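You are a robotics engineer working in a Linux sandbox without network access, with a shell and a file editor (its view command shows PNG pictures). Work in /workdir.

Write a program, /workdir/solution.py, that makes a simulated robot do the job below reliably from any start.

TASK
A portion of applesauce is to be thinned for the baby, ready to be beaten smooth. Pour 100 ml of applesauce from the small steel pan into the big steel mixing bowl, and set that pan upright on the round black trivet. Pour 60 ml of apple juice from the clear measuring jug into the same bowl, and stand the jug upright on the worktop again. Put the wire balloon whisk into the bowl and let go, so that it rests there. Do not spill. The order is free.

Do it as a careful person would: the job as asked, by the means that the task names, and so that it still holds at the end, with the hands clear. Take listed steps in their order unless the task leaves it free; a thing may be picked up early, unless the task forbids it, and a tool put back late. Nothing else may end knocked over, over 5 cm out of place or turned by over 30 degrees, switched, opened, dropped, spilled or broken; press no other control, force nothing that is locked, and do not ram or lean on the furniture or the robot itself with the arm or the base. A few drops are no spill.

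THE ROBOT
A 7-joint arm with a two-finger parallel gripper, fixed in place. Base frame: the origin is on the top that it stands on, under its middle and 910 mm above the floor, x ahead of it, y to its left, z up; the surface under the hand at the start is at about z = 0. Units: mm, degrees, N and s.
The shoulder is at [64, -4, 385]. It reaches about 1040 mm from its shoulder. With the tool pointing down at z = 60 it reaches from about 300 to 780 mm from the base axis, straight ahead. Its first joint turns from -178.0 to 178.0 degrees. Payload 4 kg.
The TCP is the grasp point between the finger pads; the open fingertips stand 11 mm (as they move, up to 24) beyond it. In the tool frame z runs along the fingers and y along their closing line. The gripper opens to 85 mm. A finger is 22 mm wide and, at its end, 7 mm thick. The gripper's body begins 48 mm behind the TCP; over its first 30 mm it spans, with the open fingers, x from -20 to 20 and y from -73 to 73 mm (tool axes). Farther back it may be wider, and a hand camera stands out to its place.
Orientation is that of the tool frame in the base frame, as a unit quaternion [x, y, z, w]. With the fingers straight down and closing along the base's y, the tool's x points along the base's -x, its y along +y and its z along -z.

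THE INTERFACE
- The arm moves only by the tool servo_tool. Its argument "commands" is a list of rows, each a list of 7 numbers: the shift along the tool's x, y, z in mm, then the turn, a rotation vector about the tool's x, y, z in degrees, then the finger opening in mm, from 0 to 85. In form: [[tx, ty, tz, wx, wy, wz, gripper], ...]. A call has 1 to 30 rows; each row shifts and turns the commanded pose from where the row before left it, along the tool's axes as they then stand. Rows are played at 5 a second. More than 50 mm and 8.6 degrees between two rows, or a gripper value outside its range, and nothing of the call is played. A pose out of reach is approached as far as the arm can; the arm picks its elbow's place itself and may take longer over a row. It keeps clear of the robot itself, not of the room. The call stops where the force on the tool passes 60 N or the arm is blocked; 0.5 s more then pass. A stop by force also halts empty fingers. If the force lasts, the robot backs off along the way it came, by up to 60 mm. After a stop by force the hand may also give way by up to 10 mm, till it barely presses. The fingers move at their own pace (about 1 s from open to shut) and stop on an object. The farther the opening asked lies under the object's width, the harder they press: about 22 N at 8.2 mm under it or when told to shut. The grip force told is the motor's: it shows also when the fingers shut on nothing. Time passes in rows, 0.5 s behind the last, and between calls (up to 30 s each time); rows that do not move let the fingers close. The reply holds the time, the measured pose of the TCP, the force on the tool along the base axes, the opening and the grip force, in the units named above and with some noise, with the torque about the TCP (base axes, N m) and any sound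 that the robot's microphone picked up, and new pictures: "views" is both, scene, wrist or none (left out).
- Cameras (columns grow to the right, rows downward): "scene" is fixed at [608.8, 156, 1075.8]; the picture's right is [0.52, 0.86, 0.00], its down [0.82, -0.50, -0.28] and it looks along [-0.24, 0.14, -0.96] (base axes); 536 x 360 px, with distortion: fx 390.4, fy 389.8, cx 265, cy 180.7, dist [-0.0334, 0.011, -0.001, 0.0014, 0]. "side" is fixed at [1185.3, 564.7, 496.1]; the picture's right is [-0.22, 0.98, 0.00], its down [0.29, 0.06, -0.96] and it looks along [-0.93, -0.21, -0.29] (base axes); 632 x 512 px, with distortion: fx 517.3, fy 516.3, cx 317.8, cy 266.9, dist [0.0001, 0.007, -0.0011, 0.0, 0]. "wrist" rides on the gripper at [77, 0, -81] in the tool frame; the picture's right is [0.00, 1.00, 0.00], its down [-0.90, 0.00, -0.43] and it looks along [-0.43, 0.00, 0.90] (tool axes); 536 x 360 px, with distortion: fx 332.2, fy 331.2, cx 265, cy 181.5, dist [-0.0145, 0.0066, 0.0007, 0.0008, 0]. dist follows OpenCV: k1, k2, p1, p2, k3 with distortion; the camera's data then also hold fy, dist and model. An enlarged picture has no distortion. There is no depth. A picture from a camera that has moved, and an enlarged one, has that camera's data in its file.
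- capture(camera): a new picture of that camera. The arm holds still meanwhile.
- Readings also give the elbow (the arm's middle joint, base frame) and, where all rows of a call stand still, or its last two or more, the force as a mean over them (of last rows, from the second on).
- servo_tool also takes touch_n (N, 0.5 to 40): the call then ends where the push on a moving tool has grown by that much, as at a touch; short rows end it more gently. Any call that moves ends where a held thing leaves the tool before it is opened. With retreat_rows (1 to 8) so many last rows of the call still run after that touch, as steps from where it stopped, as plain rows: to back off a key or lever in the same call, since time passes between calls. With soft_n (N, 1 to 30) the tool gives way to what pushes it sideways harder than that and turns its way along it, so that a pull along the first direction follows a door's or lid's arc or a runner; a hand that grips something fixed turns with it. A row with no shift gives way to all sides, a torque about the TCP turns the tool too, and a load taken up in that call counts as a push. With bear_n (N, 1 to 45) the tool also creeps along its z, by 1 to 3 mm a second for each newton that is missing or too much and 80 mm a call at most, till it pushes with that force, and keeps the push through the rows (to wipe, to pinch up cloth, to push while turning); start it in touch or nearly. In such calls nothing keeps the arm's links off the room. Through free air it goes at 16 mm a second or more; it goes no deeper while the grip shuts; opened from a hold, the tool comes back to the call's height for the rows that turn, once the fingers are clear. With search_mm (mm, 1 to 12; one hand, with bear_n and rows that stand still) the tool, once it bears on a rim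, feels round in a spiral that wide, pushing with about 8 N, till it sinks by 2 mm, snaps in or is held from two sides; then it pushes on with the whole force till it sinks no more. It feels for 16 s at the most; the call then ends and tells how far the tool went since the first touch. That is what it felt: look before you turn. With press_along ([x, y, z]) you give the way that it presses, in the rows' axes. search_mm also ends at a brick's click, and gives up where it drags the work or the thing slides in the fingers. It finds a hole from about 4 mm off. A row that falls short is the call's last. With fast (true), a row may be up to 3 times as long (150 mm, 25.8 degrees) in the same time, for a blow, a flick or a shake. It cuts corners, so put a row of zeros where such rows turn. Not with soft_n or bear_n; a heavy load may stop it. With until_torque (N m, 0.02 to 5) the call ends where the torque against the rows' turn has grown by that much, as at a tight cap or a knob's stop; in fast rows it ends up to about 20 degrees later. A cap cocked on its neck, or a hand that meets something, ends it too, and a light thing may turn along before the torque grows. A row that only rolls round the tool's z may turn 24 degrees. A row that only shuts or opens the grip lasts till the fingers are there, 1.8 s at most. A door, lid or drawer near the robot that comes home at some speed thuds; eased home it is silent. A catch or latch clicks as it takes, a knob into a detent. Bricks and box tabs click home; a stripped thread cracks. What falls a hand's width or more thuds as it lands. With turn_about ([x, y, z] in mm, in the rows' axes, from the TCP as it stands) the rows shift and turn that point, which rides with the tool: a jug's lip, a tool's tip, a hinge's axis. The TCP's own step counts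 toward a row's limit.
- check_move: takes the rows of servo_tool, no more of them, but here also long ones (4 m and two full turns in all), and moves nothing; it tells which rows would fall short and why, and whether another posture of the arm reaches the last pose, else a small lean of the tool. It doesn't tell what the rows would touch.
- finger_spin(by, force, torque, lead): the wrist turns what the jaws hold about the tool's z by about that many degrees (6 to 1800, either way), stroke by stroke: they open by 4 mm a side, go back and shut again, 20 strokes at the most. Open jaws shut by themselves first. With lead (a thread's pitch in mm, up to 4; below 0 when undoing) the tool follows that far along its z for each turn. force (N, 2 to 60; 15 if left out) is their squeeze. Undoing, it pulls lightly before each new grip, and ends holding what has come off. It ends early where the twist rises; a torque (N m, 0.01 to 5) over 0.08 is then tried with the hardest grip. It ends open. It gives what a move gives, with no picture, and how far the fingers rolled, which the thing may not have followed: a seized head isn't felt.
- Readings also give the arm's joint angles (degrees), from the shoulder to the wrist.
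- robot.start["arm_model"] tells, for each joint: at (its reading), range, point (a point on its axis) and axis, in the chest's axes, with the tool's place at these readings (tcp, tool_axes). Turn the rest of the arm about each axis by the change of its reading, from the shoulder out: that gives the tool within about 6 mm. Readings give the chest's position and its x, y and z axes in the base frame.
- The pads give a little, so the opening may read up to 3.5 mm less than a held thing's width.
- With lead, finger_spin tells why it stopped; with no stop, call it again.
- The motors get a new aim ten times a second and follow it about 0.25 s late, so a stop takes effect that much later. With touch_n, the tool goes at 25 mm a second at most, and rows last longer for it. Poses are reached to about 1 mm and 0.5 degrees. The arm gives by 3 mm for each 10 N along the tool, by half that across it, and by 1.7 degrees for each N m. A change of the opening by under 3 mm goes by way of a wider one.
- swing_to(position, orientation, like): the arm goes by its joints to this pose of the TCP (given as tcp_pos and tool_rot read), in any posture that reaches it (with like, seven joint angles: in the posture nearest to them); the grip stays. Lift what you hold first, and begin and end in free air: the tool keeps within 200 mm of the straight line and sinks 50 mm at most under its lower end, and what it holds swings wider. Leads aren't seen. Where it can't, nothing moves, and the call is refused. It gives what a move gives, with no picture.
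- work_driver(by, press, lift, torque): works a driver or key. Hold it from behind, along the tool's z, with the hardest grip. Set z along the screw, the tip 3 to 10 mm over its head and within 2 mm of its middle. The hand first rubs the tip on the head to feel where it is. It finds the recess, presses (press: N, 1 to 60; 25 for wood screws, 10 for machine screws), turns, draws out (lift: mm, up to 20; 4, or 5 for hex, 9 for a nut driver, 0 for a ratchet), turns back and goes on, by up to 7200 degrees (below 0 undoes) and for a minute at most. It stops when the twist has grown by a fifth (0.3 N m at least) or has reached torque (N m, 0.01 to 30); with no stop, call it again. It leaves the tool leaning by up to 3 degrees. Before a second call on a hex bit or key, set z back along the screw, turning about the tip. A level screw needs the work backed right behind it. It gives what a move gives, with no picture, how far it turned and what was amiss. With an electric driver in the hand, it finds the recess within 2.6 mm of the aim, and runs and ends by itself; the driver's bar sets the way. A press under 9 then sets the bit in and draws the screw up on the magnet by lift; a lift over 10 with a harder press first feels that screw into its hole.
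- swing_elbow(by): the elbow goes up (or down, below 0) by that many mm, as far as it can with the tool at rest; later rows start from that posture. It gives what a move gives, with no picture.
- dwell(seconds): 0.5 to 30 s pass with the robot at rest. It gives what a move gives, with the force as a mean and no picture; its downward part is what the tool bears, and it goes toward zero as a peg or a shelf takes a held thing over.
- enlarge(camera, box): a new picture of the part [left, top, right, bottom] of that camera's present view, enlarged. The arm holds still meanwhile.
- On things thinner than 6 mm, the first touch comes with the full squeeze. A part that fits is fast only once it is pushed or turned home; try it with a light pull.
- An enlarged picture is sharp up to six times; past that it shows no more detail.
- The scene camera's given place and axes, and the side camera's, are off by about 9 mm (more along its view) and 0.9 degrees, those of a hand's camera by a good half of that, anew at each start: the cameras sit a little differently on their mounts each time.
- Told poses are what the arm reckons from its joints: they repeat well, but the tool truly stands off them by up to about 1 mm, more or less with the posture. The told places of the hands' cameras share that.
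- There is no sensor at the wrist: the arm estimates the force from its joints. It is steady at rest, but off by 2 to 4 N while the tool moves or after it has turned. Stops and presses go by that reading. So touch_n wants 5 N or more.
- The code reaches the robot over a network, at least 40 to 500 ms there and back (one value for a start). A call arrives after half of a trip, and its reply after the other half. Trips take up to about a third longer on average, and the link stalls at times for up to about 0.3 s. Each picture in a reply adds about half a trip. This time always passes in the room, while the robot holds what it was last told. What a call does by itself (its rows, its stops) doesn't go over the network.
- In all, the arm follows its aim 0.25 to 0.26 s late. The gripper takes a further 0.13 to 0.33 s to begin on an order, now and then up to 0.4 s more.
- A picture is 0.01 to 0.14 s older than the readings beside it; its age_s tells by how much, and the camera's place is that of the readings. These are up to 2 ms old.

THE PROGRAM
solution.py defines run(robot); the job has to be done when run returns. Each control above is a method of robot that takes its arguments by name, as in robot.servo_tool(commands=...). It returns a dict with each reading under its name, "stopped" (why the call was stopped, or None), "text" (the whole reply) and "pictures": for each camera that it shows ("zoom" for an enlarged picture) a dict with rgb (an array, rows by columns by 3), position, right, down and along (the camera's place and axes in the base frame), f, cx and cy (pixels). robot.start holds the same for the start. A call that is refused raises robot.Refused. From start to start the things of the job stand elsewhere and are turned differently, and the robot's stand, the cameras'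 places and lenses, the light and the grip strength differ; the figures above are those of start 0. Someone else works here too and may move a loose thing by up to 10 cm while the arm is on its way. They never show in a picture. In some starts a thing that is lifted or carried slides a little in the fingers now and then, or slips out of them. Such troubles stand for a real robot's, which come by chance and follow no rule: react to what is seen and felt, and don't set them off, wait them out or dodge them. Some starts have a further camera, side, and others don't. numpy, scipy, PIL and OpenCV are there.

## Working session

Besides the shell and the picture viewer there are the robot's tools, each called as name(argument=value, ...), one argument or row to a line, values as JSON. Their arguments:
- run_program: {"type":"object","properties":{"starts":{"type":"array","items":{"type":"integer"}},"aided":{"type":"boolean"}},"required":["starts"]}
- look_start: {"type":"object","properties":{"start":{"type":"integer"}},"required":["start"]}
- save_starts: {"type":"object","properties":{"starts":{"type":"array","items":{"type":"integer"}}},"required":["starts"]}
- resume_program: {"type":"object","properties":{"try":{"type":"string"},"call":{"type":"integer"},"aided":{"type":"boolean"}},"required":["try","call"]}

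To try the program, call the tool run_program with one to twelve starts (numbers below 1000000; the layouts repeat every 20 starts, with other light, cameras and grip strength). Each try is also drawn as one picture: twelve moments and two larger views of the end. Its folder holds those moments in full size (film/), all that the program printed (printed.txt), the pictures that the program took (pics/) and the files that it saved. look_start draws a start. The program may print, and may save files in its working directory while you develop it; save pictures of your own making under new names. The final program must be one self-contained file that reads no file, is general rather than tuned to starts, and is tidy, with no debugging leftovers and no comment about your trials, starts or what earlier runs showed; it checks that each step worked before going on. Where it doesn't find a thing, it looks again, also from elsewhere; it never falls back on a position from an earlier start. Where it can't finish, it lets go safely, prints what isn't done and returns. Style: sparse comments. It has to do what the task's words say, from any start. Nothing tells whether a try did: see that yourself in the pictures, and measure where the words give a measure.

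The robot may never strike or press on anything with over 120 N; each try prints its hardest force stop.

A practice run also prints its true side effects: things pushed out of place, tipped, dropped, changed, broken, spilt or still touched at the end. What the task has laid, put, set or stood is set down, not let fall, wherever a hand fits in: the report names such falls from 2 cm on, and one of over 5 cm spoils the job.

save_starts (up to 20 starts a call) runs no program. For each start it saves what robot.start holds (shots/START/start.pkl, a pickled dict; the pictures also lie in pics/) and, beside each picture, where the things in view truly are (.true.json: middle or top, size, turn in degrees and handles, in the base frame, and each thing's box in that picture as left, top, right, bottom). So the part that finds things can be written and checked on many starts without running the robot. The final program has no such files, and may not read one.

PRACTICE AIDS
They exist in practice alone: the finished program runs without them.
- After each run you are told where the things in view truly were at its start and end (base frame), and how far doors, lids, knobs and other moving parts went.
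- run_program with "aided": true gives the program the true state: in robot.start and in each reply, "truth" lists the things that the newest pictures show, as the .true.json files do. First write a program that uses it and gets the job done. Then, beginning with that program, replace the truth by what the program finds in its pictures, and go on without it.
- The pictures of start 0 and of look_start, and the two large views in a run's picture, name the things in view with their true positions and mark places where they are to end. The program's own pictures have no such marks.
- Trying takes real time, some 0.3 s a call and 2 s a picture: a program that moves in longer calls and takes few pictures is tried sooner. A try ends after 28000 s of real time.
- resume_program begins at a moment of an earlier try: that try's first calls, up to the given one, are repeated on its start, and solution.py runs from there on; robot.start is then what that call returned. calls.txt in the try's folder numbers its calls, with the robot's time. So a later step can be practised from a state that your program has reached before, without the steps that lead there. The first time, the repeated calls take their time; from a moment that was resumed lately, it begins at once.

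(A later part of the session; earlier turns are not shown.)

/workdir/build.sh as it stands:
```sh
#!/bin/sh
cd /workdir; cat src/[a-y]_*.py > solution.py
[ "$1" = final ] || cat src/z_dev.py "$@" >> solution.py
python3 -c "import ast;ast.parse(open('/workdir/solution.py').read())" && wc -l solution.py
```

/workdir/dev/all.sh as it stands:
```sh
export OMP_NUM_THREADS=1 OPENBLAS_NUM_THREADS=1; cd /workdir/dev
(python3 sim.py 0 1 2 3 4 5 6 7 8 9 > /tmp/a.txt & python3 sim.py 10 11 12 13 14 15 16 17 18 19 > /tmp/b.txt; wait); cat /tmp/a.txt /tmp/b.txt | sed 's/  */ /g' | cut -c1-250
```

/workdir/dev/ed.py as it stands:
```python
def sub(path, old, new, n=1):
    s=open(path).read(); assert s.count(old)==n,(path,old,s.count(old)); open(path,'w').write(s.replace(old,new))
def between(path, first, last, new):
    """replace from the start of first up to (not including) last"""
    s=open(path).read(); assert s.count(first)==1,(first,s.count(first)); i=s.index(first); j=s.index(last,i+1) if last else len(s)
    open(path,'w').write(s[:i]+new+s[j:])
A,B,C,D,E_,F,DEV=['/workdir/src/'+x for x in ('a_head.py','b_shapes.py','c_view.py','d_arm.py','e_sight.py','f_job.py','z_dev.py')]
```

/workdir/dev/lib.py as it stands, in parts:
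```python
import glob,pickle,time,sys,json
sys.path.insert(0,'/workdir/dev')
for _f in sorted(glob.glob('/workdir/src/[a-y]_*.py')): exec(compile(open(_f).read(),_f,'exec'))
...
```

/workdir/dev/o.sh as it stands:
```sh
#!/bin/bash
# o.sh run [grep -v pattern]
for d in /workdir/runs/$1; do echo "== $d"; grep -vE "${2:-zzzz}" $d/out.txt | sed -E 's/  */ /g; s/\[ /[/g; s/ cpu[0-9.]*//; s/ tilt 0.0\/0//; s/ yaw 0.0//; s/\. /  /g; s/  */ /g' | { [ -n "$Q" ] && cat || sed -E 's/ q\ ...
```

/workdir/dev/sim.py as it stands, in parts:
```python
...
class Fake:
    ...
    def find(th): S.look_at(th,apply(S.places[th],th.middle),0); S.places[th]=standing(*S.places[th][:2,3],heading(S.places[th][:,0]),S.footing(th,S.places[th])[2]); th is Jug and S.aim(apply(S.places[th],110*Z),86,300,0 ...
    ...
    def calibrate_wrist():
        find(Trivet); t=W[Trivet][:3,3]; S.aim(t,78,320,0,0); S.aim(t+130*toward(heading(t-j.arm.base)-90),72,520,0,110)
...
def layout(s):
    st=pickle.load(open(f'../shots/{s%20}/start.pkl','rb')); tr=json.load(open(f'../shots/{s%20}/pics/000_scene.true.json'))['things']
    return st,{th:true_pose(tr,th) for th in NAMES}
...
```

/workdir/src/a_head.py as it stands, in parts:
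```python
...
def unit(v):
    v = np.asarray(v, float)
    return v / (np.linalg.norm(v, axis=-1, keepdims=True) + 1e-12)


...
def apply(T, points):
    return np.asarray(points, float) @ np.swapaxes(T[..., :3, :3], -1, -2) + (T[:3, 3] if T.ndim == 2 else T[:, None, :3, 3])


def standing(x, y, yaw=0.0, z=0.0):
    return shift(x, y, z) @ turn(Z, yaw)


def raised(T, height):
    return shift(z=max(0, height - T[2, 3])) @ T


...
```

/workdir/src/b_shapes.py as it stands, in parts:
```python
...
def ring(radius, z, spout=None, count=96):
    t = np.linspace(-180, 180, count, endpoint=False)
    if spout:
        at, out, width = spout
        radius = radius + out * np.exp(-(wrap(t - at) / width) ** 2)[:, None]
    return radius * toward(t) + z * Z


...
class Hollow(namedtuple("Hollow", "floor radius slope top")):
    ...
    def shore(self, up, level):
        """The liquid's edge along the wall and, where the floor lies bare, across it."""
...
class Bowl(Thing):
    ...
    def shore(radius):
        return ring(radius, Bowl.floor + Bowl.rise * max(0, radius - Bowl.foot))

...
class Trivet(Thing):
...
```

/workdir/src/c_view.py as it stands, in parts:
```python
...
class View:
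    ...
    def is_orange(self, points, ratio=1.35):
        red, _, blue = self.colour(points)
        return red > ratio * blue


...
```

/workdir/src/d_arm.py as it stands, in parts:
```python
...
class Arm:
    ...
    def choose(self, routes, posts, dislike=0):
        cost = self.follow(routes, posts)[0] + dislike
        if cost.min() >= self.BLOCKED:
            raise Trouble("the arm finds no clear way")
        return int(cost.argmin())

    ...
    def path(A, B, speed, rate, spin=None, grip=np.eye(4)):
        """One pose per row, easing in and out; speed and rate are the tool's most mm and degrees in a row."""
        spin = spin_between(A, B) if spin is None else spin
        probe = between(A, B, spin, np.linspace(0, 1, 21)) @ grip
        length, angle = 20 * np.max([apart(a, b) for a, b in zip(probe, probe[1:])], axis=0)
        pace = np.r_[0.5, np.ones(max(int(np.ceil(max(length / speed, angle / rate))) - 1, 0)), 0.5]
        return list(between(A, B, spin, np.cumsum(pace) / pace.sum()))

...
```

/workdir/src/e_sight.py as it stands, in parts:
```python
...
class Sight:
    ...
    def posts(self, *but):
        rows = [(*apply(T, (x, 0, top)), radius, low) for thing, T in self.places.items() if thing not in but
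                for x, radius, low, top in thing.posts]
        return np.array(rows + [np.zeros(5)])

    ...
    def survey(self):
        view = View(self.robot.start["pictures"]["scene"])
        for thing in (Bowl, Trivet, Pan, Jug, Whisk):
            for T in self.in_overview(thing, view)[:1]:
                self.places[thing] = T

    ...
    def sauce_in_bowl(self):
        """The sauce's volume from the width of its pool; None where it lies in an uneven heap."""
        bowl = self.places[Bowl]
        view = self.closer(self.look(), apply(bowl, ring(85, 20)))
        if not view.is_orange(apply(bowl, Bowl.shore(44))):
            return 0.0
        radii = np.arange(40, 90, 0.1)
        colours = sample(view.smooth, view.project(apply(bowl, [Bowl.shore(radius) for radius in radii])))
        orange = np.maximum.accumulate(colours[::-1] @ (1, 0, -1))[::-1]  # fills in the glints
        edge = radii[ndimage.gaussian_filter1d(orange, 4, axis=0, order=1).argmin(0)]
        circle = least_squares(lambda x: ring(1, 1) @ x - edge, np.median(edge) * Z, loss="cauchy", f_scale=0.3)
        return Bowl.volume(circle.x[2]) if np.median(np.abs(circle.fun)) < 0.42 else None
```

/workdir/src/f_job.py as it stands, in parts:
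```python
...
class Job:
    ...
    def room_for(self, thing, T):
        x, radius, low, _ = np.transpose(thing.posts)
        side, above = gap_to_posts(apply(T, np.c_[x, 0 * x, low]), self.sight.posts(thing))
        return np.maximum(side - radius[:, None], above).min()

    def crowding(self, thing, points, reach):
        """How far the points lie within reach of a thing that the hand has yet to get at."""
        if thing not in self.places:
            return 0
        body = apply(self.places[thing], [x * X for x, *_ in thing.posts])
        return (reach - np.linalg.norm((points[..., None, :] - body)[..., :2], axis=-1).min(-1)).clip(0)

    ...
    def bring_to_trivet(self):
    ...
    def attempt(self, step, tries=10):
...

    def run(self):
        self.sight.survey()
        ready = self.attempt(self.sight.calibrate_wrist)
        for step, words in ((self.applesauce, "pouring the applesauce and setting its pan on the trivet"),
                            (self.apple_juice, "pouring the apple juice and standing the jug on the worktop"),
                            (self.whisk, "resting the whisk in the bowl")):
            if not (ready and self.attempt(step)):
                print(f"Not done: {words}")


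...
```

View /tmp/m7.png

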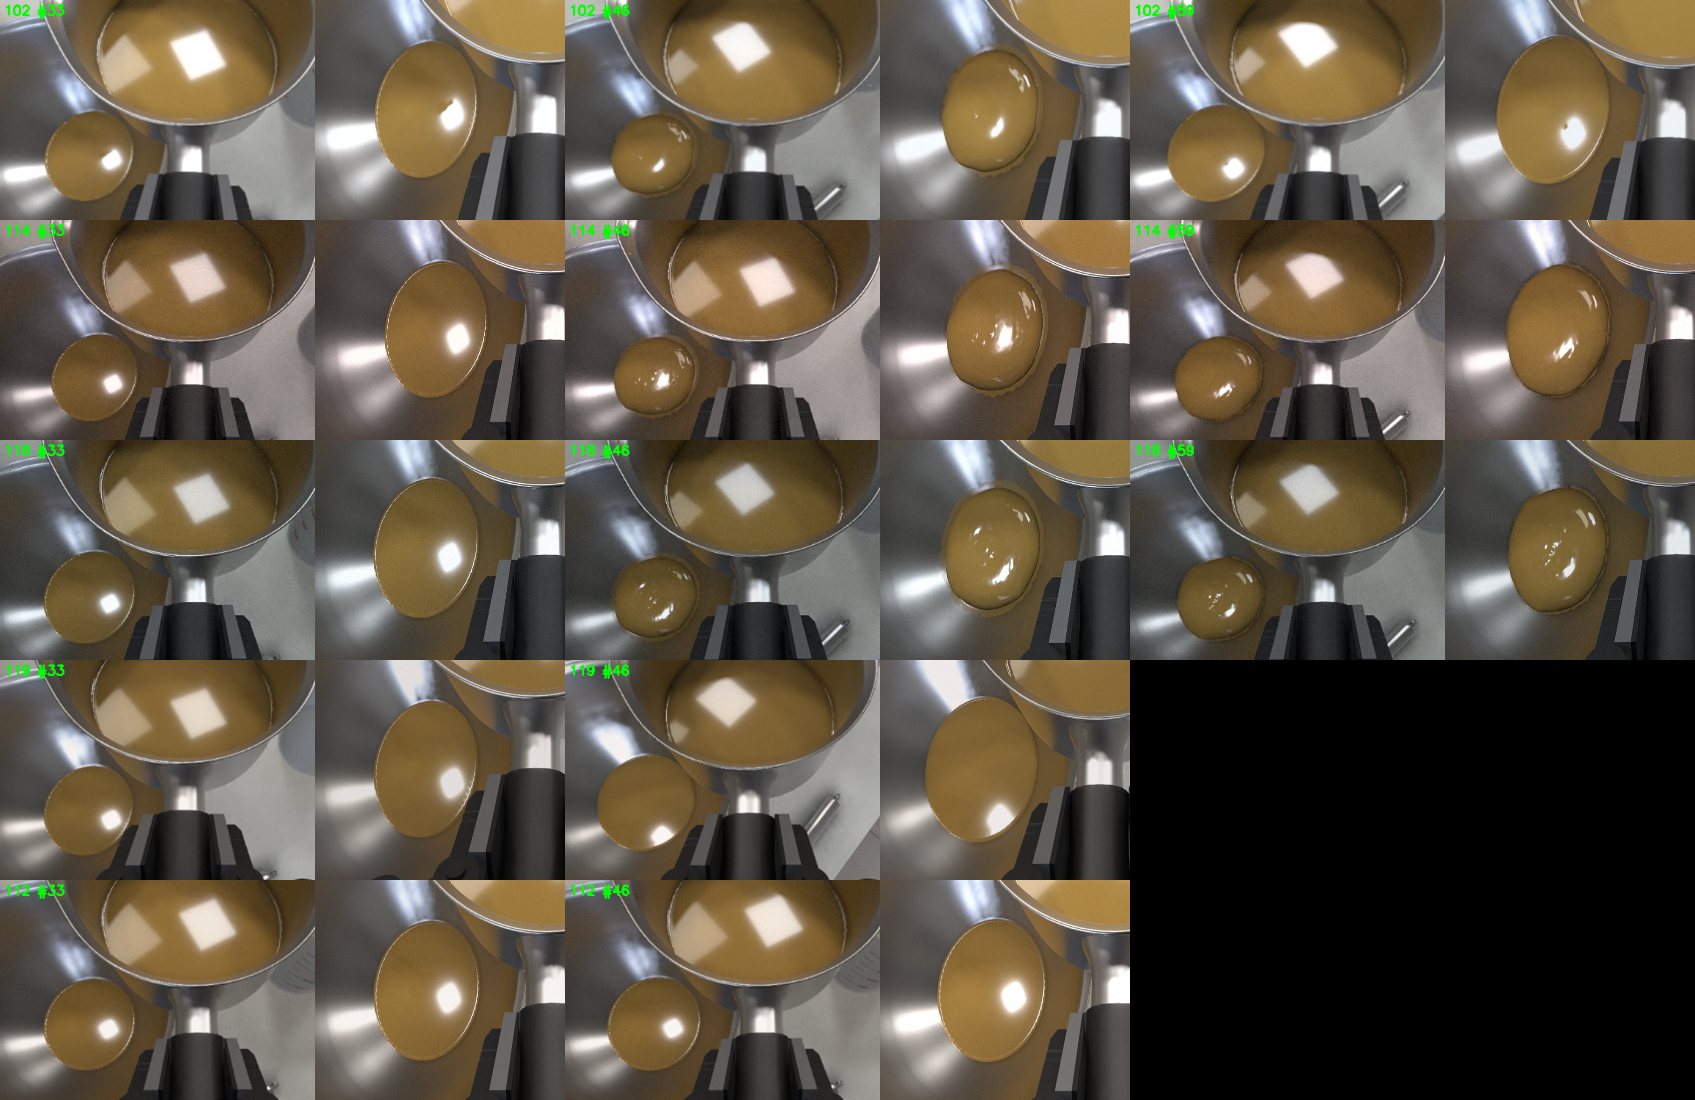

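```bash
cd /workdir/dev; cat > /tmp/e.py <<'E'
import sys; sys.path.insert(0,'/workdir/dev')
from ed import *
sub(E_,"""        if not view.is_orange(apply(bowl, Bowl.shore(44))):
            return 0.0
""","""        if not view.is_orange(apply(bowl, Bowl.shore(44))):
            heap = any(view.is_orange(apply(bowl, spot + ring(8, 0))) for spot in ring(28, Bowl.floor, count=8))
            return None if heap else 0.0
""")
sub(F,"""    def run(self):
        self.sight.survey()
        ready = self.attempt(self.sight.calibrate_wrist)
""","""    def prepare(self):
        \"\"\"Calibrate the hand's camera, and confirm from close by what the overview suggested.\"\"\"
        self.sight.calibrate_wrist()
        self.sight.find(Bowl)
        for thing in (Jug, Whisk):
            try:
                self.sight.find(thing)
            except Lost:
                self.places.pop(thing, None)

    def run(self):
        self.sight.survey()
        ready = self.attempt(self.prepare)
""")
E
python3 /tmp/e.py
cat > t49.py <<'E'
from sim import *
for s in range(20):
    st,W=layout(s)
    j=Job(Fake(st,W)); j.places.update(W); t=W[Trivet][:3,3]; del j.places[Trivet]
    away=unit(t-W[Bowl][:3,3])
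    print(s,t[:2],W[Bowl][:2,3],round(np.linalg.norm(t-W[Bowl][:3,3])),W[Jug][:2,3],round(np.linalg.norm(t-W[Jug][:3,3])),[round(max(j.room_for(Pan,standing(*(t+d*away)[:2],y,18)) for y in range(-180,180,8))) for d in (0,12)])
E
python3 t49.py
```

```text
0 [130. 610.] [310. 390.] 284 [358.77 706.18] 248 [82, 94]
1 [130. 610.] [310. 390.] 284 [413.37 704.62] 299 [82, 94]
2 [130. 610.] [310. 390.] 284 [393.09 707.62] 281 [82, 94]
3 [130. 610.] [310. 390.] 284 [362.04 714.95] 255 [82, 94]
4 [130. 610.] [310. 390.] 284 [409.26 693.  ] 291 [82, 94]
5 [130. 610.] [310. 390.] 284 [479.73 670.88] 355 [82, 94]
6 [130. 610.] [310. 390.] 284 [473.59 675.66] 350 [82, 94]
7 [130. 610.] [310. 390.] 284 [340.02 732.21] 243 [82, 94]
8 [130. 660.] [310. 440.] 284 [489.01 772.52] 376 [82, 94]
9 [130. 610.] [310. 390.] 284 [464.96 739.24] 359 [82, 94]
10 [130. 610.] [310. 390.] 284 [369.58 704.21] 257 [82, 94]
11 [130. 610.] [310. 390.] 284 [447.64 737.49] 342 [82, 94]
12 [130. 660.] [310. 440.] 284 [382.86 736.18] 264 [82, 94]
13 [210. 641.] [310. 390.] 270 [423.74 719.  ] 228 [68, 80]
14 [130. 610.] [310. 390.] 284 [438.37 711.45] 325 [82, 94]
15 [130. 610.] [310. 390.] 284 [392.7 696.9] 277 [82, 94]
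16 [130. 660.] [310. 440.] 284 [438.38 755.  ] 323 [82, 94]
17 [130. 610.] [310. 390.] 284 [405.61 679.56] 284 [82, 94]
18 [130. 610.] [310. 390.] 284 [408.3 715.1] 297 [82, 94]
19 [130. 660.] [310. 440.] 284 [388.42 763.87] 279 [82, 94]
```

```bash
cd /workdir/dev; cat > /tmp/e.py <<'E'
import sys; sys.path.insert(0,'/workdir/dev')
from ed import *
between(F,"    def bring_to_trivet(self):","        best = self.arm.choose(routes, self.sight.posts(Pan, Trivet), dislike)","""    def bring_to_trivet(self):
        middle = self.places[Trivet][:2, 3]
        away = unit(middle - self.places[Bowl][:2, 3])
        options = list(product((0, 10), range(-180, 180, 4)))
        poses = [standing(*middle + off * away, yaw, Trivet.height) for off, yaw in options]
        routes = [[raised(T, self.CARRY_HEIGHT), T] for T in poses]
        dislike = [off / 4 + self.crowding(Jug, apply(T, 220 * X), 350) / 20 for (off, _), T in zip(options, poses)]
""")
E
python3 /tmp/e.py; time sh all.sh
```

```text
0 325s J3max78 P90@-167 put@-107 P48@-107 pour-30 put@-104 J70@52 put[339 656]@-73 J72@-73 pour-40 put[339 657]@-108 W90@-90 put@-135 [] 9
1 290s J3max78 P90@25 put@-65 P48@-65 pour-30 put@-104 J72@-103 pour-40 put[343 645]@-132 W90@-80 put@-120 [] 6
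2 294s J3max78 P48@-103 pour-30 put@-104 J70@-22 put[343 648]@-114 J72@-114 pour-30 put[343 648]@-120 W90@-90 put@-135 [] 7
3 295s J3max75 P48@-49 pour-20 put@-104 J70@4 put[342 665]@-113 J72@-113 pour-30 put[342 665]@-108 W90@-90 put@-135 [] 8
4 255s J3max78 P48@-94 pour-30 put@-104 J72@-91 pour-40 put[339 643]@-108 W90@-90 put@-135 [] 6
5 296s J3max75 P48@-35 pour-20 put@-104 J70@61 put[340 641]@-154 J72@-154 pour120 put[340 641]@168 W90@-90 put@-135 [] 9
6 294s J3max78 P48@-86 pour-30 put@-104 J70@155 put[364 636]@-116 J72@-116 pour-30 put[364 636]@-132 W90@-90 put@-135 [] 7
7 339s J3max78 P90@172 put@-68 P48@-68 pour-30 put@-104 J70@3 put[330 682]@-112 J72@-112 pour-30 put[330 683]@-108 W90@-90 put@-135 [] 8
8 373s J3max67 P90@155 put@-70 P48@-70 pour-30 put@-100 J55@-2 put[339 693]@-22 J70@-22 put[339 692]@-112 J72@-112 pour-30 put[339 693]@-108 W90@-90 put@-120 [] 10
9 329s J3max78 P90@79 put@-71 P48@-71 pour-30 put@-104 J70@-62 put[345 639]@-114 J72@-114 pour-30 put[345 639]@-120 W90@-90 put@-135 [] 7
10 295s J3max79 P48@-10 pour-40 put@-104 J70@46 put[340 654]@-93 J72@-93 pour-40 put[340 655]@-132 W78@-78 put@-120 [] 8
11 256s J3max78 P48@-60 pour-30 put@-104 J72@-130 pour-30 put[338 658]@-96 W90@-86 put@-135 [] 6
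12 295s J3max68 P48@-39 pour-30 put@-100 J42@36 put[343 696]@-72 J72@-72 pour-30 put[343 696]@-120 W90@-90 put@-120 [] 8
13 285s J3max76 P90@-136 put@-106 P48@-106 pour-30 put@-120 J72@-89 pour-40 put[414 699]@-144 W90@-90 put@-135 [] 7
14 295s J3max78 P48@-67 pour-30 put@-104 J70@76 put[338 642]@-153 J72@-153 pour120 put[338 642]@168 W90@-90 put@-135 [] 9
15 295s J3max78 P48@-101 pour-30 put@-104 J70@156 put[343 647]@-114 J72@-114 pour-30 put[343 647]@-96 W78@-90 put@-0 [] 8
16 301s J3max70 P90@-180 put@-60 P48@-60 pour-30 put@-100 J72@-111 pour-30 put[348 695]@-120 W90@-90 put@-120 [] 7
17 295s J3max78 P48@-95 pour-30 put@-104 J70@56 put[346 640]@-74 J72@-74 pour-40 put[346 640]@-120 W90@-90 put@-135 [] 8
18 293s J3max78 P48@-70 pour-30 put@-104 J70@-24 put[338 655]@-113 J72@-113 pour-30 put[338 655]@-108 W90@-90 put@-135 [] 8
19 293s J3max68 P48@-65 pour-30 put@-100 J70@164 put[338 704]@-112 J72@-112 pour-30 put[338 704]@-108 W90@-90 put@-120 [] 7
real	1m19.769s
user	2m30.045s
sys	0m0.958s
```

```bash
cd /workdir; ./build.sh
```

```text
1616 solution.py
```

run_program(
  starts=[200,213,313,301,306,309,310,315,316,317,318,311],
  aided=true,
)

```text
start 200: the program ran to its end; ended at 581 s after 218 calls; force stops 0; side effects: none; picture: runs/026_start200/film.png
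truly, at the start (base frame, mm): milk pan middle [447.0, 140.0, 49.0], turned -167.0 degrees; steel mixing bowl middle [310.0, 390.0, 63.0], turned -90.0 degrees; trivet top [130.0, 610.0, 18.0], turned -90.0 degrees; measuring jug middle [368.0, 717.0, 73.0], turned 52.0 degrees; main worktop top [110.0, 114.0, 0.0], turned -90.0 degrees; whisk middle [510.0, 420.0, 27.0], turned -90.0 degrees
truly, at the end (base frame, mm): milk pan middle [109.0, 538.0, 67.0], turned -104.0 degrees; steel mixing bowl middle [313.0, 375.0, 63.0], turned -95.0 degrees; trivet top [130.0, 610.0, 18.0], turned -90.0 degrees; measuring jug middle [343.0, 612.0, 73.0], turned -120.0 degrees; main worktop top [110.0, 114.0, 0.0], turned -90.0 degrees; whisk middle [352.0, 411.0, 97.0], turned -136.0 degrees
truly, parts that move: front right burner knob turns from 0 (shut) to 245 (open) degrees: 230 at the start, 230 to 230 on the way, 230 at the end; back right burner knob turns from 0 (shut) to 245 (open) degrees: 0 at the start, 0 to 0 on the way, 0 at the end; blender button slides from 0 (shut) to 3 (open) mm: -0 at the start, -0 to -0 on the way, -0 at the end; dial turns from 0 (shut) to 355 (open) degrees: 0 at the start, 0 to 0 on the way, 0 at the end; blender rotor turns from 0 (shut) to 360 (open) degrees: 0 at the start, 0 to 0 on the way, 0 at the end
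applesauce in the bowl: 101 ml (measured)
apple_juice: the jug slipped out of the fingers
apple_juice: the jug slipped out of the fingers
apple juice in the bowl: 41 ml
apple juice in the bowl: 54 ml
apple juice in the bowl: 48 ml
apple juice in the bowl: 57 ml
end 218 580.9

start 213: the program ran to its end; ended at 550 s after 181 calls; force stops 0; side effects: none; picture: runs/026_start213/film.png
truly, at the start (base frame, mm): milk pan middle [442.0, 47.0, 49.0], turned -136.0 degrees; steel mixing bowl middle [310.0, 390.0, 63.0], turned -90.0 degrees; trivet top [210.0, 641.0, 18.0], turned -96.0 degrees; measuring jug middle [424.0, 704.0, 73.0], turned -89.0 degrees; main worktop top [110.0, 114.0, 0.0], turned -90.0 degrees; whisk middle [510.0, 420.0, 27.0], turned -90.0 degrees; potato masher middle [-76.0, 500.0, 29.0], turned -90.0 degrees; blender rotor middle [157.0, 346.0, 32.0], turned to 0.0 degrees (shut 0.0, open 360.0); hand blender middle [-9.0, 279.0, 30.0], turned 112.0 degrees; blender button middle [-130.0, 231.0, 58.0], slid to -0.0 (shut 0.0, open 3.0)
truly, at the end (base frame, mm): milk pan middle [281.0, 614.0, 67.0], turned -21.0 degrees; steel mixing bowl middle [310.0, 390.0, 63.0], turned -90.0 degrees; trivet top [210.0, 641.0, 18.0], turned -96.0 degrees; measuring jug middle [412.0, 701.0, 73.0], turned -144.0 degrees; main worktop top [110.0, 114.0, 0.0], turned -90.0 degrees; whisk middle [339.0, 435.0, 98.0], turned -121.0 degrees; blender rotor middle [157.0, 346.0, 32.0], turned to 0.0 degrees (shut 0.0, open 360.0)
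truly, parts that move: blender rotor turns from 0 (shut) to 360 (open) degrees: 0 at the start, 0 to 0 on the way, 0 at the end; blender button slides from 0 (shut) to 3 (open) mm: -0 at the start, -0 to -0 on the way, -0 at the end; front right burner knob turns from 0 (shut) to 245 (open) degrees: 230 at the start, 230 to 230 on the way, 230 at the end; back right burner knob turns from 0 (shut) to 245 (open) degrees: 0 at the start, 0 to 0 on the way, 0 at the end; dial turns from 0 (shut) to 355 (open) degrees: 0 at the start, 0 to 0 on the way, 0 at the end
applesauce in the bowl: 102 ml (measured)
applesauce: a move was stopped: stopped in row 1: the arm was blocked (arm near the robot's body); the commanded pose is now the measured one
applesauce in the bowl: 102 ml (measured)
apple juice in the bowl: 39 ml
apple juice in the bowl: 62 ml
end 181 549.4

start 313: the program ran to its end; ended at 385 s after 146 calls; force stops 0; side effects: none; picture: runs/026_start313/film.png
truly, at the start (base frame, mm): milk pan middle [442.0, 47.0, 49.0], turned -136.0 degrees; steel mixing bowl middle [310.0, 390.0, 63.0], turned -90.0 degrees; trivet top [210.0, 641.0, 18.0], turned -96.0 degrees; measuring jug middle [424.0, 704.0, 73.0], turned -89.0 degrees; main worktop top [110.0, 114.0, 0.0], turned -90.0 degrees; whisk middle [510.0, 420.0, 27.0], turned -90.0 degrees; blender plug middle [220.0, 53.0, 69.0], turned 180.0 degrees
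truly, at the end (base frame, mm): milk pan middle [170.0, 578.0, 67.0], turned -120.0 degrees; steel mixing bowl middle [310.0, 390.0, 63.0], turned -90.0 degrees; trivet top [210.0, 641.0, 18.0], turned -96.0 degrees; measuring jug middle [403.0, 692.0, 73.0], turned -144.0 degrees; main worktop top [110.0, 114.0, 0.0], turned -90.0 degrees; whisk middle [328.0, 441.0, 98.0], turned -108.0 degrees
truly, parts that move: front right burner knob turns from 0 (shut) to 245 (open) degrees: 230 at the start, 230 to 230 on the way, 230 at the end; back right burner knob turns from 0 (shut) to 245 (open) degrees: 0 at the start, 0 to 0 on the way, 0 at the end; blender rotor turns from 0 (shut) to 360 (open) degrees: 0 at the start, 0 to 0 on the way, 0 at the end; dial turns from 0 (shut) to 355 (open) degrees: 0 at the start, 0 to 0 on the way, 0 at the end; blender button slides from 0 (shut) to 3 (open) mm: -0 at the start, -0 to -0 on the way, -0 at the end
applesauce in the bowl: 99 ml (measured)
apple juice in the bowl: 39 ml
apple juice in the bowl: 60 ml
end 146 385.3

start 301: the program ran to its end; ended at 451 s after 147 calls; force stops 0; side effects: none; picture: runs/026_start301/film.png
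truly, at the start (base frame, mm): milk pan middle [428.0, 18.0, 49.0], turned 25.0 degrees; steel mixing bowl middle [310.0, 390.0, 63.0], turned -90.0 degrees; trivet top [130.0, 610.0, 18.0], turned -90.0 degrees; measuring jug middle [410.0, 690.0, 73.0], turned -103.0 degrees; main worktop top [110.0, 114.0, 0.0], turned -90.0 degrees; whisk middle [503.0, 397.0, 27.0], turned -80.0 degrees; potato masher middle [-76.0, 500.0, 29.0], turned -90.0 degrees; trivet middle [130.0, 610.0, 9.0], turned -90.0 degrees; hand blender middle [-9.0, 279.0, 30.0], turned 112.0 degrees
truly, at the end (base frame, mm): milk pan middle [111.0, 541.0, 67.0], turned -104.0 degrees; steel mixing bowl middle [310.0, 390.0, 63.0], turned -90.0 degrees; trivet top [130.0, 610.0, 18.0], turned -90.0 degrees; measuring jug middle [333.0, 633.0, 73.0], turned -133.0 degrees; main worktop top [110.0, 114.0, 0.0], turned -90.0 degrees; whisk middle [340.0, 435.0, 98.0], turned -121.0 degrees; blender rotor middle [157.0, 346.0, 32.0], turned to 0.0 degrees (shut 0.0, open 360.0)
truly, parts that move: front right burner knob turns from 0 (shut) to 245 (open) degrees: 230 at the start, 230 to 230 on the way, 230 at the end; blender button slides from 0 (shut) to 3 (open) mm: -0 at the start, -0 to -0 on the way, -0 at the end; back right burner knob turns from 0 (shut) to 245 (open) degrees: 0 at the start, 0 to 0 on the way, 0 at the end; blender rotor turns from 0 (shut) to 360 (open) degrees: 0 at the start, 0 to 0 on the way, 0 at the end; dial turns from 0 (shut) to 355 (open) degrees: 0 at the start, 0 to 0 on the way, 0 at the end
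applesauce in the bowl: 98 ml (measured)
apple juice in the bowl: 42 ml
apple juice in the bowl: 57 ml
end 147 450.9

start 306: the program ran to its end; ended at 435 s after 156 calls; force stops 0; side effects: none; picture: runs/026_start306/film.png
truly, at the start (base frame, mm): milk pan middle [463.0, 28.0, 49.0], turned -86.0 degrees; steel mixing bowl middle [310.0, 390.0, 63.0], turned -90.0 degrees; trivet top [130.0, 610.0, 18.0], turned -90.0 degrees; measuring jug middle [460.0, 682.0, 73.0], turned 155.0 degrees; main worktop top [110.0, 114.0, 0.0], turned -90.0 degrees; whisk middle [510.0, 420.0, 27.0], turned -90.0 degrees
truly, at the end (base frame, mm): milk pan middle [109.0, 540.0, 67.0], turned -104.0 degrees; steel mixing bowl middle [310.0, 390.0, 63.0], turned -90.0 degrees; trivet top [130.0, 610.0, 18.0], turned -90.0 degrees; measuring jug middle [342.0, 626.0, 73.0], turned -120.0 degrees; main worktop top [110.0, 114.0, 0.0], turned -90.0 degrees; whisk middle [326.0, 441.0, 98.0], turned -106.0 degrees; blender rotor middle [157.0, 346.0, 32.0], turned to 0.0 degrees (shut 0.0, open 360.0)
truly, parts that move: front right burner knob turns from 0 (shut) to 245 (open) degrees: 230 at the start, 230 to 230 on the way, 230 at the end; blender button slides from 0 (shut) to 3 (open) mm: -0 at the start, -0 to -0 on the way, -0 at the end; blender rotor turns from 0 (shut) to 360 (open) degrees: 0 at the start, 0 to 0 on the way, 0 at the end; dial turns from 0 (shut) to 355 (open) degrees: 0 at the start, 0 to 0 on the way, 0 at the end; back right burner knob turns from 0 (shut) to 245 (open) degrees: 0 at the start, 0 to 0 on the way, 0 at the end
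applesauce in the bowl: 100 ml (measured)
apple juice in the bowl: 46 ml
apple juice in the bowl: 63 ml
end 156 434.8

start 309: the program ran to its end; ended at 459 s after 165 calls; force stops 0; side effects: none; picture: runs/026_start309/film.png
truly, at the start (base frame, mm): milk pan middle [474.0, 58.0, 49.0], turned 79.0 degrees; steel mixing bowl middle [310.0, 390.0, 63.0], turned -90.0 degrees; trivet top [130.0, 610.0, 18.0], turned -90.0 degrees; measuring jug middle [472.0, 726.0, 73.0], turned -62.0 degrees; whisk middle [510.0, 420.0, 27.0], turned -90.0 degrees
truly, at the end (base frame, mm): milk pan middle [110.0, 539.0, 67.0], turned -104.0 degrees; steel mixing bowl middle [310.0, 390.0, 63.0], turned -90.0 degrees; trivet top [130.0, 610.0, 18.0], turned -90.0 degrees; measuring jug middle [343.0, 630.0, 73.0], turned -109.0 degrees; main worktop top [110.0, 114.0, 0.0], turned -90.0 degrees; whisk middle [329.0, 441.0, 98.0], turned -106.0 degrees; blender rotor middle [157.0, 346.0, 32.0], turned to 0.0 degrees (shut 0.0, open 360.0)
truly, parts that move: front right burner knob turns from 0 (shut) to 245 (open) degrees: 230 at the start, 230 to 230 on the way, 230 at the end; back right burner knob turns from 0 (shut) to 245 (open) degrees: 0 at the start, 0 to 0 on the way, 0 at the end; blender rotor turns from 0 (shut) to 360 (open) degrees: 0 at the start, 0 to 0 on the way, 0 at the end; blender button slides from 0 (shut) to 3 (open) mm: -0 at the start, -0 to -0 on the way, -0 at the end; dial turns from 0 (shut) to 355 (open) degrees: 0 at the start, 0 to 0 on the way, 0 at the end
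applesauce in the bowl: 103 ml (measured)
apple juice in the bowl: 39 ml
apple juice in the bowl: 57 ml
end 165 458.5

start 310: the program ran to its end; ended at 582 s after 203 calls; force stops 0; side effects: none; picture: runs/026_start310/film.png
truly, at the start (base frame, mm): milk pan middle [430.0, 139.0, 49.0], turned -10.0 degrees; steel mixing bowl middle [310.0, 390.0, 63.0], turned -90.0 degrees; trivet top [130.0, 610.0, 18.0], turned -90.0 degrees; measuring jug middle [380.0, 715.0, 73.0], turned 46.0 degrees; main worktop top [110.0, 114.0, 0.0], turned -90.0 degrees; whisk middle [514.0, 436.0, 27.0], turned -78.0 degrees
truly, at the end (base frame, mm): milk pan middle [110.0, 537.0, 67.0], turned -104.0 degrees; steel mixing bowl middle [310.0, 390.0, 63.0], turned -90.0 degrees; trivet top [130.0, 610.0, 18.0], turned -90.0 degrees; measuring jug middle [332.0, 636.0, 73.0], turned -120.0 degrees; main worktop top [110.0, 114.0, 0.0], turned -90.0 degrees; whisk middle [333.0, 439.0, 97.0], turned -115.0 degrees; blender rotor middle [157.0, 346.0, 32.0], turned to 0.0 degrees (shut 0.0, open 360.0)
truly, parts that move: blender rotor turns from 0 (shut) to 360 (open) degrees: 0 at the start, 0 to 0 on the way, 0 at the end; front right burner knob turns from 0 (shut) to 245 (open) degrees: 230 at the start, 230 to 230 on the way, 230 at the end; blender button slides from 0 (shut) to 3 (open) mm: -0 at the start, -0 to -0 on the way, -0 at the end; back right burner knob turns from 0 (shut) to 245 (open) degrees: 0 at the start, 0 to 0 on the way, 0 at the end
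applesauce: the pan slid in the fingers
applesauce in the bowl: 99 ml (measured)
apple juice in the bowl: 37 ml
apple juice in the bowl: 59 ml
whisk: the whisk is no longer where it was
end 203 581.6

start 315: the program ran to its end; ended at 467 s after 166 calls; force stops 0; side effects: none; picture: runs/026_start315/film.png
truly, at the start (base frame, mm): milk pan middle [477.0, 3.0, 49.0], turned -101.0 degrees; steel mixing bowl middle [310.0, 390.0, 63.0], turned -90.0 degrees; trivet top [130.0, 610.0, 18.0], turned -90.0 degrees; measuring jug middle [379.0, 703.0, 73.0], turned 156.0 degrees; main worktop top [110.0, 114.0, 0.0], turned -90.0 degrees; whisk middle [544.0, 502.0, 27.0], turned -90.0 degrees; blender rotor middle [157.0, 346.0, 32.0], turned to 0.0 degrees (shut 0.0, open 360.0)
truly, at the end (base frame, mm): milk pan middle [115.0, 538.0, 67.0], turned -100.0 degrees; steel mixing bowl middle [310.0, 390.0, 63.0], turned -90.0 degrees; trivet top [130.0, 610.0, 18.0], turned -90.0 degrees; measuring jug middle [338.0, 627.0, 73.0], turned -120.0 degrees; main worktop top [110.0, 114.0, 0.0], turned -90.0 degrees; whisk middle [256.0, 392.0, 98.0], turned -1.0 degrees; blender rotor middle [157.0, 346.0, 32.0], turned to 0.0 degrees (shut 0.0, open 360.0)
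truly, parts that move: blender rotor turns from 0 (shut) to 360 (open) degrees: 0 at the start, 0 to 0 on the way, 0 at the end; front right burner knob turns from 0 (shut) to 245 (open) degrees: 230 at the start, 230 to 230 on the way, 230 at the end; blender button slides from 0 (shut) to 3 (open) mm: -0 at the start, -0 to -0 on the way, -0 at the end; back right burner knob turns from 0 (shut) to 245 (open) degrees: 0 at the start, 0 to 0 on the way, 0 at the end; dial turns from 0 (shut) to 355 (open) degrees: 0 at the start, 0 to 0 on the way, 0 at the end
applesauce in the bowl: 103 ml (measured)
apple juice in the bowl: 42 ml
apple juice in the bowl: 63 ml
whisk: the whisk slipped out of the fingers
end 166 466.4

start 316: the program ran to its end; ended at 500 s after 148 calls; force stops 0; side effects: none; picture: runs/026_start316/film.png
truly, at the start (base frame, mm): milk pan middle [422.0, 104.0, 49.0], turned -180.0 degrees; steel mixing bowl middle [310.0, 440.0, 63.0], turned -90.0 degrees; trivet top [130.0, 660.0, 18.0], turned -90.0 degrees; measuring jug middle [433.0, 741.0, 73.0], turned -111.0 degrees; whisk middle [510.0, 470.0, 27.0], turned -90.0 degrees; blender plug middle [220.0, 103.0, 69.0], turned 180.0 degrees
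truly, at the end (base frame, mm): milk pan middle [107.0, 589.0, 67.0], turned -104.0 degrees; steel mixing bowl middle [310.0, 440.0, 63.0], turned -90.0 degrees; trivet top [130.0, 660.0, 18.0], turned -90.0 degrees; measuring jug middle [341.0, 682.0, 73.0], turned -121.0 degrees; main worktop top [110.0, 164.0, 0.0], turned -90.0 degrees; whisk middle [325.0, 491.0, 98.0], turned -106.0 degrees
truly, parts that move: front right burner knob turns from 0 (shut) to 245 (open) degrees: 230 at the start, 230 to 230 on the way, 230 at the end; blender button slides from 0 (shut) to 3 (open) mm: -0 at the start, -0 to -0 on the way, -0 at the end; back right burner knob turns from 0 (shut) to 245 (open) degrees: 0 at the start, 0 to 0 on the way, 0 at the end; blender rotor turns from 0 (shut) to 360 (open) degrees: 0 at the start, 0 to 0 on the way, 0 at the end; dial turns from 0 (shut) to 355 (open) degrees: 0 at the start, 0 to 0 on the way, 0 at the end
applesauce in the bowl: 109 ml (measured)
apple juice in the bowl: 43 ml
apple juice in the bowl: 56 ml
end 148 499.9

start 317: the program ran to its end; ended at 423 s after 170 calls; force stops 0; side effects: none; picture: runs/026_start317/film.png
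truly, at the start (base frame, mm): milk pan middle [424.0, 56.0, 49.0], turned -95.0 degrees; steel mixing bowl middle [310.0, 390.0, 63.0], turned -90.0 degrees; trivet top [130.0, 610.0, 18.0], turned -90.0 degrees; measuring jug middle [414.0, 692.0, 73.0], turned 56.0 degrees; main worktop top [110.0, 114.0, 0.0], turned -90.0 degrees; whisk middle [510.0, 420.0, 27.0], turned -90.0 degrees
truly, at the end (base frame, mm): milk pan middle [109.0, 538.0, 67.0], turned -104.0 degrees; steel mixing bowl middle [311.0, 389.0, 63.0], turned -92.0 degrees; trivet top [130.0, 610.0, 18.0], turned -90.0 degrees; measuring jug middle [336.0, 624.0, 73.0], turned -120.0 degrees; main worktop top [110.0, 114.0, 0.0], turned -90.0 degrees; whisk middle [322.0, 440.0, 98.0], turned -106.0 degrees; blender rotor middle [157.0, 346.0, 32.0], turned to 0.0 degrees (shut 0.0, open 360.0)
truly, parts that move: front right burner knob turns from 0 (shut) to 245 (open) degrees: 230 at the start, 230 to 230 on the way, 230 at the end; blender rotor turns from 0 (shut) to 360 (open) degrees: 0 at the start, 0 to 0 on the way, 0 at the end; blender button slides from 0 (shut) to 3 (open) mm: -0 at the start, -0 to -0 on the way, -0 at the end; back right burner knob turns from 0 (shut) to 245 (open) degrees: 0 at the start, 0 to 0 on the way, 0 at the end
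applesauce in the bowl: 107 ml (measured)
apple_juice: the jug slipped out of the fingers
apple juice in the bowl: 41 ml
apple juice in the bowl: 61 ml
end 170 422.7

start 318: the program ran to its end; ended at 444 s after 150 calls; force stops 0; side effects: none; picture: runs/026_start318/film.png
truly, at the start (base frame, mm): milk pan middle [398.0, 28.0, 49.0], turned -70.0 degrees; steel mixing bowl middle [310.0, 390.0, 63.0], turned -90.0 degrees; trivet top [130.0, 610.0, 18.0], turned -90.0 degrees; measuring jug middle [422.0, 709.0, 73.0], turned -24.0 degrees; whisk middle [510.0, 420.0, 27.0], turned -90.0 degrees
truly, at the end (base frame, mm): milk pan middle [110.0, 540.0, 67.0], turned -104.0 degrees; steel mixing bowl middle [310.0, 390.0, 63.0], turned -90.0 degrees; trivet top [130.0, 610.0, 18.0], turned -90.0 degrees; measuring jug middle [334.0, 645.0, 73.0], turned -109.0 degrees; main worktop top [110.0, 114.0, 0.0], turned -90.0 degrees; whisk middle [338.0, 436.0, 98.0], turned -121.0 degrees; blender rotor middle [157.0, 346.0, 32.0], turned to 0.0 degrees (shut 0.0, open 360.0)
truly, parts that move: blender rotor turns from 0 (shut) to 360 (open) degrees: 0 at the start, 0 to 0 on the way, 0 at the end; front right burner knob turns from 0 (shut) to 245 (open) degrees: 230 at the start, 230 to 230 on the way, 230 at the end; blender button slides from 0 (shut) to 3 (open) mm: -0 at the start, -0 to -0 on the way, -0 at the end; back right burner knob turns from 0 (shut) to 245 (open) degrees: 0 at the start, 0 to 0 on the way, 0 at the end; dial turns from 0 (shut) to 355 (open) degrees: 0 at the start, 0 to 0 on the way, 0 at the end
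applesauce in the bowl: 103 ml (measured)
apple juice in the bowl: 46 ml
apple juice in the bowl: 58 ml
end 150 443.3

start 311: the program ran to its end; ended at 364 s after 132 calls; force stops 0; side effects: none; picture: runs/026_start311/film.png
truly, at the start (base frame, mm): milk pan middle [405.0, 39.0, 49.0], turned -60.0 degrees; steel mixing bowl middle [310.0, 390.0, 63.0], turned -90.0 degrees; trivet top [130.0, 610.0, 18.0], turned -90.0 degrees; measuring jug middle [438.0, 726.0, 73.0], turned -130.0 degrees; main worktop top [110.0, 114.0, 0.0], turned -90.0 degrees; whisk middle [536.0, 391.0, 27.0], turned -86.0 degrees
truly, at the end (base frame, mm): milk pan middle [108.0, 540.0, 67.0], turned -104.0 degrees; steel mixing bowl middle [310.0, 390.0, 63.0], turned -90.0 degrees; trivet top [130.0, 610.0, 18.0], turned -90.0 degrees; measuring jug middle [335.0, 642.0, 73.0], turned -96.0 degrees; main worktop top [110.0, 114.0, 0.0], turned -90.0 degrees; whisk middle [339.0, 436.0, 98.0], turned -121.0 degrees; blender rotor middle [157.0, 346.0, 32.0], turned to 0.0 degrees (shut 0.0, open 360.0)
truly, parts that move: front right burner knob turns from 0 (shut) to 245 (open) degrees: 230 at the start, 230 to 230 on the way, 230 at the end; back right burner knob turns from 0 (shut) to 245 (open) degrees: 0 at the start, 0 to 0 on the way, 0 at the end; blender button slides from 0 (shut) to 3 (open) mm: -0 at the start, -0 to -0 on the way, -0 at the end; dial turns from 0 (shut) to 355 (open) degrees: 0 at the start, 0 to 0 on the way, 0 at the end; blender rotor turns from 0 (shut) to 360 (open) degrees: 0 at the start, 0 to 0 on the way, 0 at the end
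applesauce in the bowl: 106 ml (measured)
apple juice in the bowl: 45 ml
apple juice in the bowl: 58 ml
end 132 363.5
```

```bash
cd /workdir; sh dev/o.sh '026_start200' ' lid moved' | sed -n '30,200p'; sh dev/o.sh '026_start317' ' lid moved' | sed -n '22,50p'
```

```text
 #69 t195 let_go
 #72 t206 find pan err [1 -0.1 0 ] yaw -0.0
 #74 t212 watch trivet 0.0 err [1.4 1.2 0 ]
 #76 t215 find mixing bowl err [1.7 0.5 0 ]
 #80 t228 find jug err [2.4 3.4 -0 ] yaw -0.2
 #83 t238 recheck jug err [1.2 1.5 -0 ]
 #85 t241 recheck jug err [0.9 1.7 -0 ] yaw -0.1
 !! #87 t247 measuring jug moved [368 717 73.] 52.0 -> [370 722 73.] 46.0 tilt 0
 #87 t247 take jug pitch 70 err [-1.1 -3.3 -0 ] yaw 5.9 gap 6.5 F 41.1
 #90 t257 ake_jug><genexpr>>turn_jug>set_down>move: stopped in row 5: the force on the tool changed by as much as was asked; the commanded pose now lies on the row's line, as far along as th
 #91 t258 ake_jug><genexpr>>turn_jug>set_down>move: stopped in row 4: the force on the tool changed by as much as was asked; the commanded pose now lies on the row's line, as far along as th
 #92 t260 ake_jug><genexpr>>turn_jug>set_down>move: stopped in row 4: the force on the tool changed by as much as was asked; the commanded pose now lies on the row's line, as far along as th
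 !! #93 t262 measuring jug moved [350 638 77.] -77.0 -> [347 636 73.] -84.0 tilt 0
 #95 t265 let_go
 #100 t279 find jug err [0.6 0.5 0 ] yaw 0.7
 #103 t289 recheck jug err [0 0.1 0 ] yaw 0.8
 #105 t292 recheck jug err [0 0.4 0 ] yaw 0.9
 #107 t298 take jug pitch 72 err [0 0.4 0 ] yaw -0.1 gap 21.5 F 42.2
 #109 t301 fit_held [0.4] err [-0.3 0.7 0.2] yaw -0.0 tilt 0.8/0 gap 21.5
 !! #110 t303 steel mixing bowl moved [310 390 63.] -90.0 -> [310 386 63.] -92.0 tilt 0
 #110 t303 apple_juice>take_jug>lift>move: stopped in row 8: the held thing left the tool; the commanded pose is now the measured one [] F[-0.4, 0.3, -1.7]
apple_juice: the jug slipped out of the fingers
 #114 t313 find mixing bowl err [1.8 0.5 0 ]
 #118 t325 find jug err [1.4 0.8 -0 ] yaw 1.5
 #121 t331 recheck jug err [-0.2 2.3 -0 ] yaw -0.2
 #123 t335 recheck jug err [-0.3 2.5 -0 ] yaw 1.0
 #125 t340 take jug pitch 72 err [-0.3 2.5 -0 ] yaw -0.0 gap 21.2 F 41.1
 #127 t343 fit_held [-0.] err [-0.6 1 0.9] yaw 0.1 gap 21.2
 !! #128 t346 steel mixing bowl moved [310 386 63.] -92.0 -> [314 382 63.] -101.0 tilt 0
 #128 t346 apple_juice>take_jug>lift>move: stopped in row 11: the held thing left the tool; the commanded pose is now the measured one [] F[1.2, 1.0, 1.3]
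apple_juice: the jug slipped out of the fingers
 #132 t355 find mixing bowl err [2 0.8 0 ]
 #138 t370 find jug err [0.9 0.7 0 ]
 #141 t377 recheck jug err [-0.2 0.8 0 ] yaw -0.2
 #143 t381 recheck jug err [0.2 0.8 0 ] yaw -0.3
 !! #144 t384 steel mixing bowl moved [314 382 63.] -101.0 -> [325 385 69.] -97.0 tilt 9
 !! #144 t384 measuring jug moved [407 541 73.] -62.0 -> [413 549 73.] -59.0 tilt 0
 !! #145 t387 steel mixing bowl moved [325 385 69.] -97.0 -> [314 375 63.] -95.0 tilt 0
 !! #145 t387 measuring jug moved [413 549 73.] -59.0 -> [408 548 74.] -63.0 tilt 3
 #145 t387 take jug pitch 72 err [-0.8 -6.2 -1 ] yaw 0.7 tilt 0.0/3 gap 22.0 F 41.3
 #147 t389 fit_held [3.5] err [-3.1 -3.1 -2.8] yaw 0.8 tilt 2.5/3 gap 21.5
 #149 t398 bring_to_bowl -40
 #150 t398 fit_held [1.2] err [-1.4 -1.6 0.6] yaw 0.6 tilt 6.7/6 gap 21.5
 #152 t400 watch mixing bowl 7.05282032581053 err [0.5 1.2 0 ]
 #153 t402 bring_to_bowl -40
 #154 t403 fit_held [-6.8] err [-0.5 -1.4 -3 ] yaw 0.1 tilt 1.2/1 gap 21.5
 #156 t404 watch mixing bowl 0.0 err [0.5 1.2 0 ]
 #158 t409 fit_held [-0.2] err [-0.6 -1.1 -3.1] yaw 1.0 tilt 33.2/35 gap 21.5
 #161 t416 fit_held [0.2] err [0.4 -1.4 0.5] yaw 1.3 tilt 54.6/54 gap 21.5
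 #161 t416 measure_juice before 148.2 left 148.2 lead -2.50
 #166 t432 fit_held [0.6] err [-0.7 -1.7 -0.2] yaw 1.0 tilt 51.6/51 gap 21.5
 #166 t432 measure_juice before 148.2 left 107.0 lead -2.50
apple juice in the bowl: 41 ml
 #171 t448 fit_held [1.1] err [-1 -1.3 -0.5] yaw 0.7 tilt 52.0/52 gap 21.5
 #171 t448 measure_juice before 148.2 left 94.7 lead -2.43
apple juice in the bowl: 54 ml
 #176 t464 fit_held [-0.2] err [-0.8 -1.6 -0 ] yaw 0.9 tilt 52.4/52 gap 21.5
 #176 t464 measure_juice before 148.2 left 100.4 lead -2.23
apple juice in the bowl: 48 ml
 #181 t480 fit_held [-0.3] err [-0.3 -0 -0.1] yaw -0.3 tilt 47.6/47 gap 21.5
 #181 t480 measure_juice before 148.2 left 91.3 lead -1.98
apple juice in the bowl: 57 ml
 #183 t486 fit_held [0.] err [0.4 0.1 0.5] yaw -0.1 tilt 0.3/1 gap 21.5
 #185 t492 fit_held [0.] err [0.3 0.5 -0 ] yaw 0.3 tilt 0.2/0 gap 21.5
 #189 t502 let_go
 #194 t519 find jug err [0.6 0.2 0 ] yaw -0.5
 #196 t525 find mixing bowl err [0.9 -0.8 0 ]
 #196 t525 whisk_rests False
 #198 t530 find whisk err [0.8 -6.9 0 ]
 #201 t542 recheck whisk err [0.8 -6.9 0 ]
 #203 t546 recheck whisk err [0.8 -6.9 0 ]
 #205 t551 take whisk pitch 90 err [-0.2 -6.9 0 ] yaw 1.0 gap 20.0 F 41.7
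 #210 t560 watch mixing bowl 0.0 err [0.9 -0.8 0 ]
 !! #213 t567 whisk moved [353 413 107.] -136.0 -> [352 411 97.] -136.0 tilt 39
 #215 t571 let_go
 #218 t581 find mixing bowl err [0.8 -0.8 0 ]
 #218 t581 whisk_rests True
end 218 580.9
 #47 t125 fit_held [] err [-1.3 -0.7 1.9] yaw 0.1 tilt 3.8/3 gap 24.9
 #49 t126 watch trivet 0.0 err [-0 0.2 0 ]
 #51 t129 fit_held [] err [-1.2 -0.6 0.5] yaw 0.6 tilt 0.2/1 gap 24.9
 #55 t140 let_go
 #58 t151 find pan err [-0.8 -1.4 0 ] yaw -0.2
 #60 t156 watch trivet 0.0 err [-0 0.2 0 ]
 #62 t159 find mixing bowl err [0.4 -1.2 0 ]
 #66 t172 find jug err [-0.3 -0.5 0 ] yaw 0.3
 #69 t180 recheck jug err [-1.4 1.2 0 ] yaw -0.0
 #71 t183 recheck jug err [-1.5 1 0 ] yaw -0.1
 !! #73 t189 measuring jug moved [414 692 73.] 56.0 -> [413 695 74.] 52.0 tilt 1
 #73 t189 take jug pitch 70 err [-0.5 -2 -1 ] yaw 3.9 tilt 0.0/1 gap 6.4 F 26.3
 #79 t204 let_go
 #84 t217 find jug err [-1.3 0.2 0 ] yaw 0.3
 #87 t227 recheck jug err [-2.3 0.1 0 ] yaw 0.9
 #89 t230 recheck jug err [-2 -0.1 0 ] yaw 1.0
 #91 t236 take jug pitch 72 err [0 0.9 0 ] yaw -0.0 gap 21.1 F 26.7
 #93 t238 fit_held [-1.9] err [-0.7 1.2 3.8] yaw 0.1 tilt 1.9/0 gap 21.1
 #94 t240 apple_juice>take_jug>lift>move: stopped in row 9: the held thing left the tool; the commanded pose is now the measured one [] F[0.4, -1.7, 4.1]
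apple_juice: the jug slipped out of the fingers
 #98 t249 find mixing bowl err [-0.4 -1.5 0 ]
 #104 t264 find jug err [0.5 0.3 0 ] yaw 0.7
 #107 t270 recheck jug err [0.3 1.4 0 ] yaw -1.1
 #109 t273 recheck jug err [0.5 1.2 0 ] yaw -1.2
 #111 t279 take jug pitch 72 err [-0.5 1.2 0 ] yaw -0.2 gap 21.1 F 26.5
 #113 t281 fit_held [-2.1] err [-0.1 0.9 2.1] yaw -0.3 tilt 1.5/0 gap 21.1
 #115 t287 bring_to_bowl -50
 #116 t288 fit_held [-0.3] err [-0.6 0.5 -1.5] yaw 0.3 tilt 0.1/1 gap 21.1
 #118 t290 watch mixing bowl 0.0 err [-0.4 -1.5 0 ]
```

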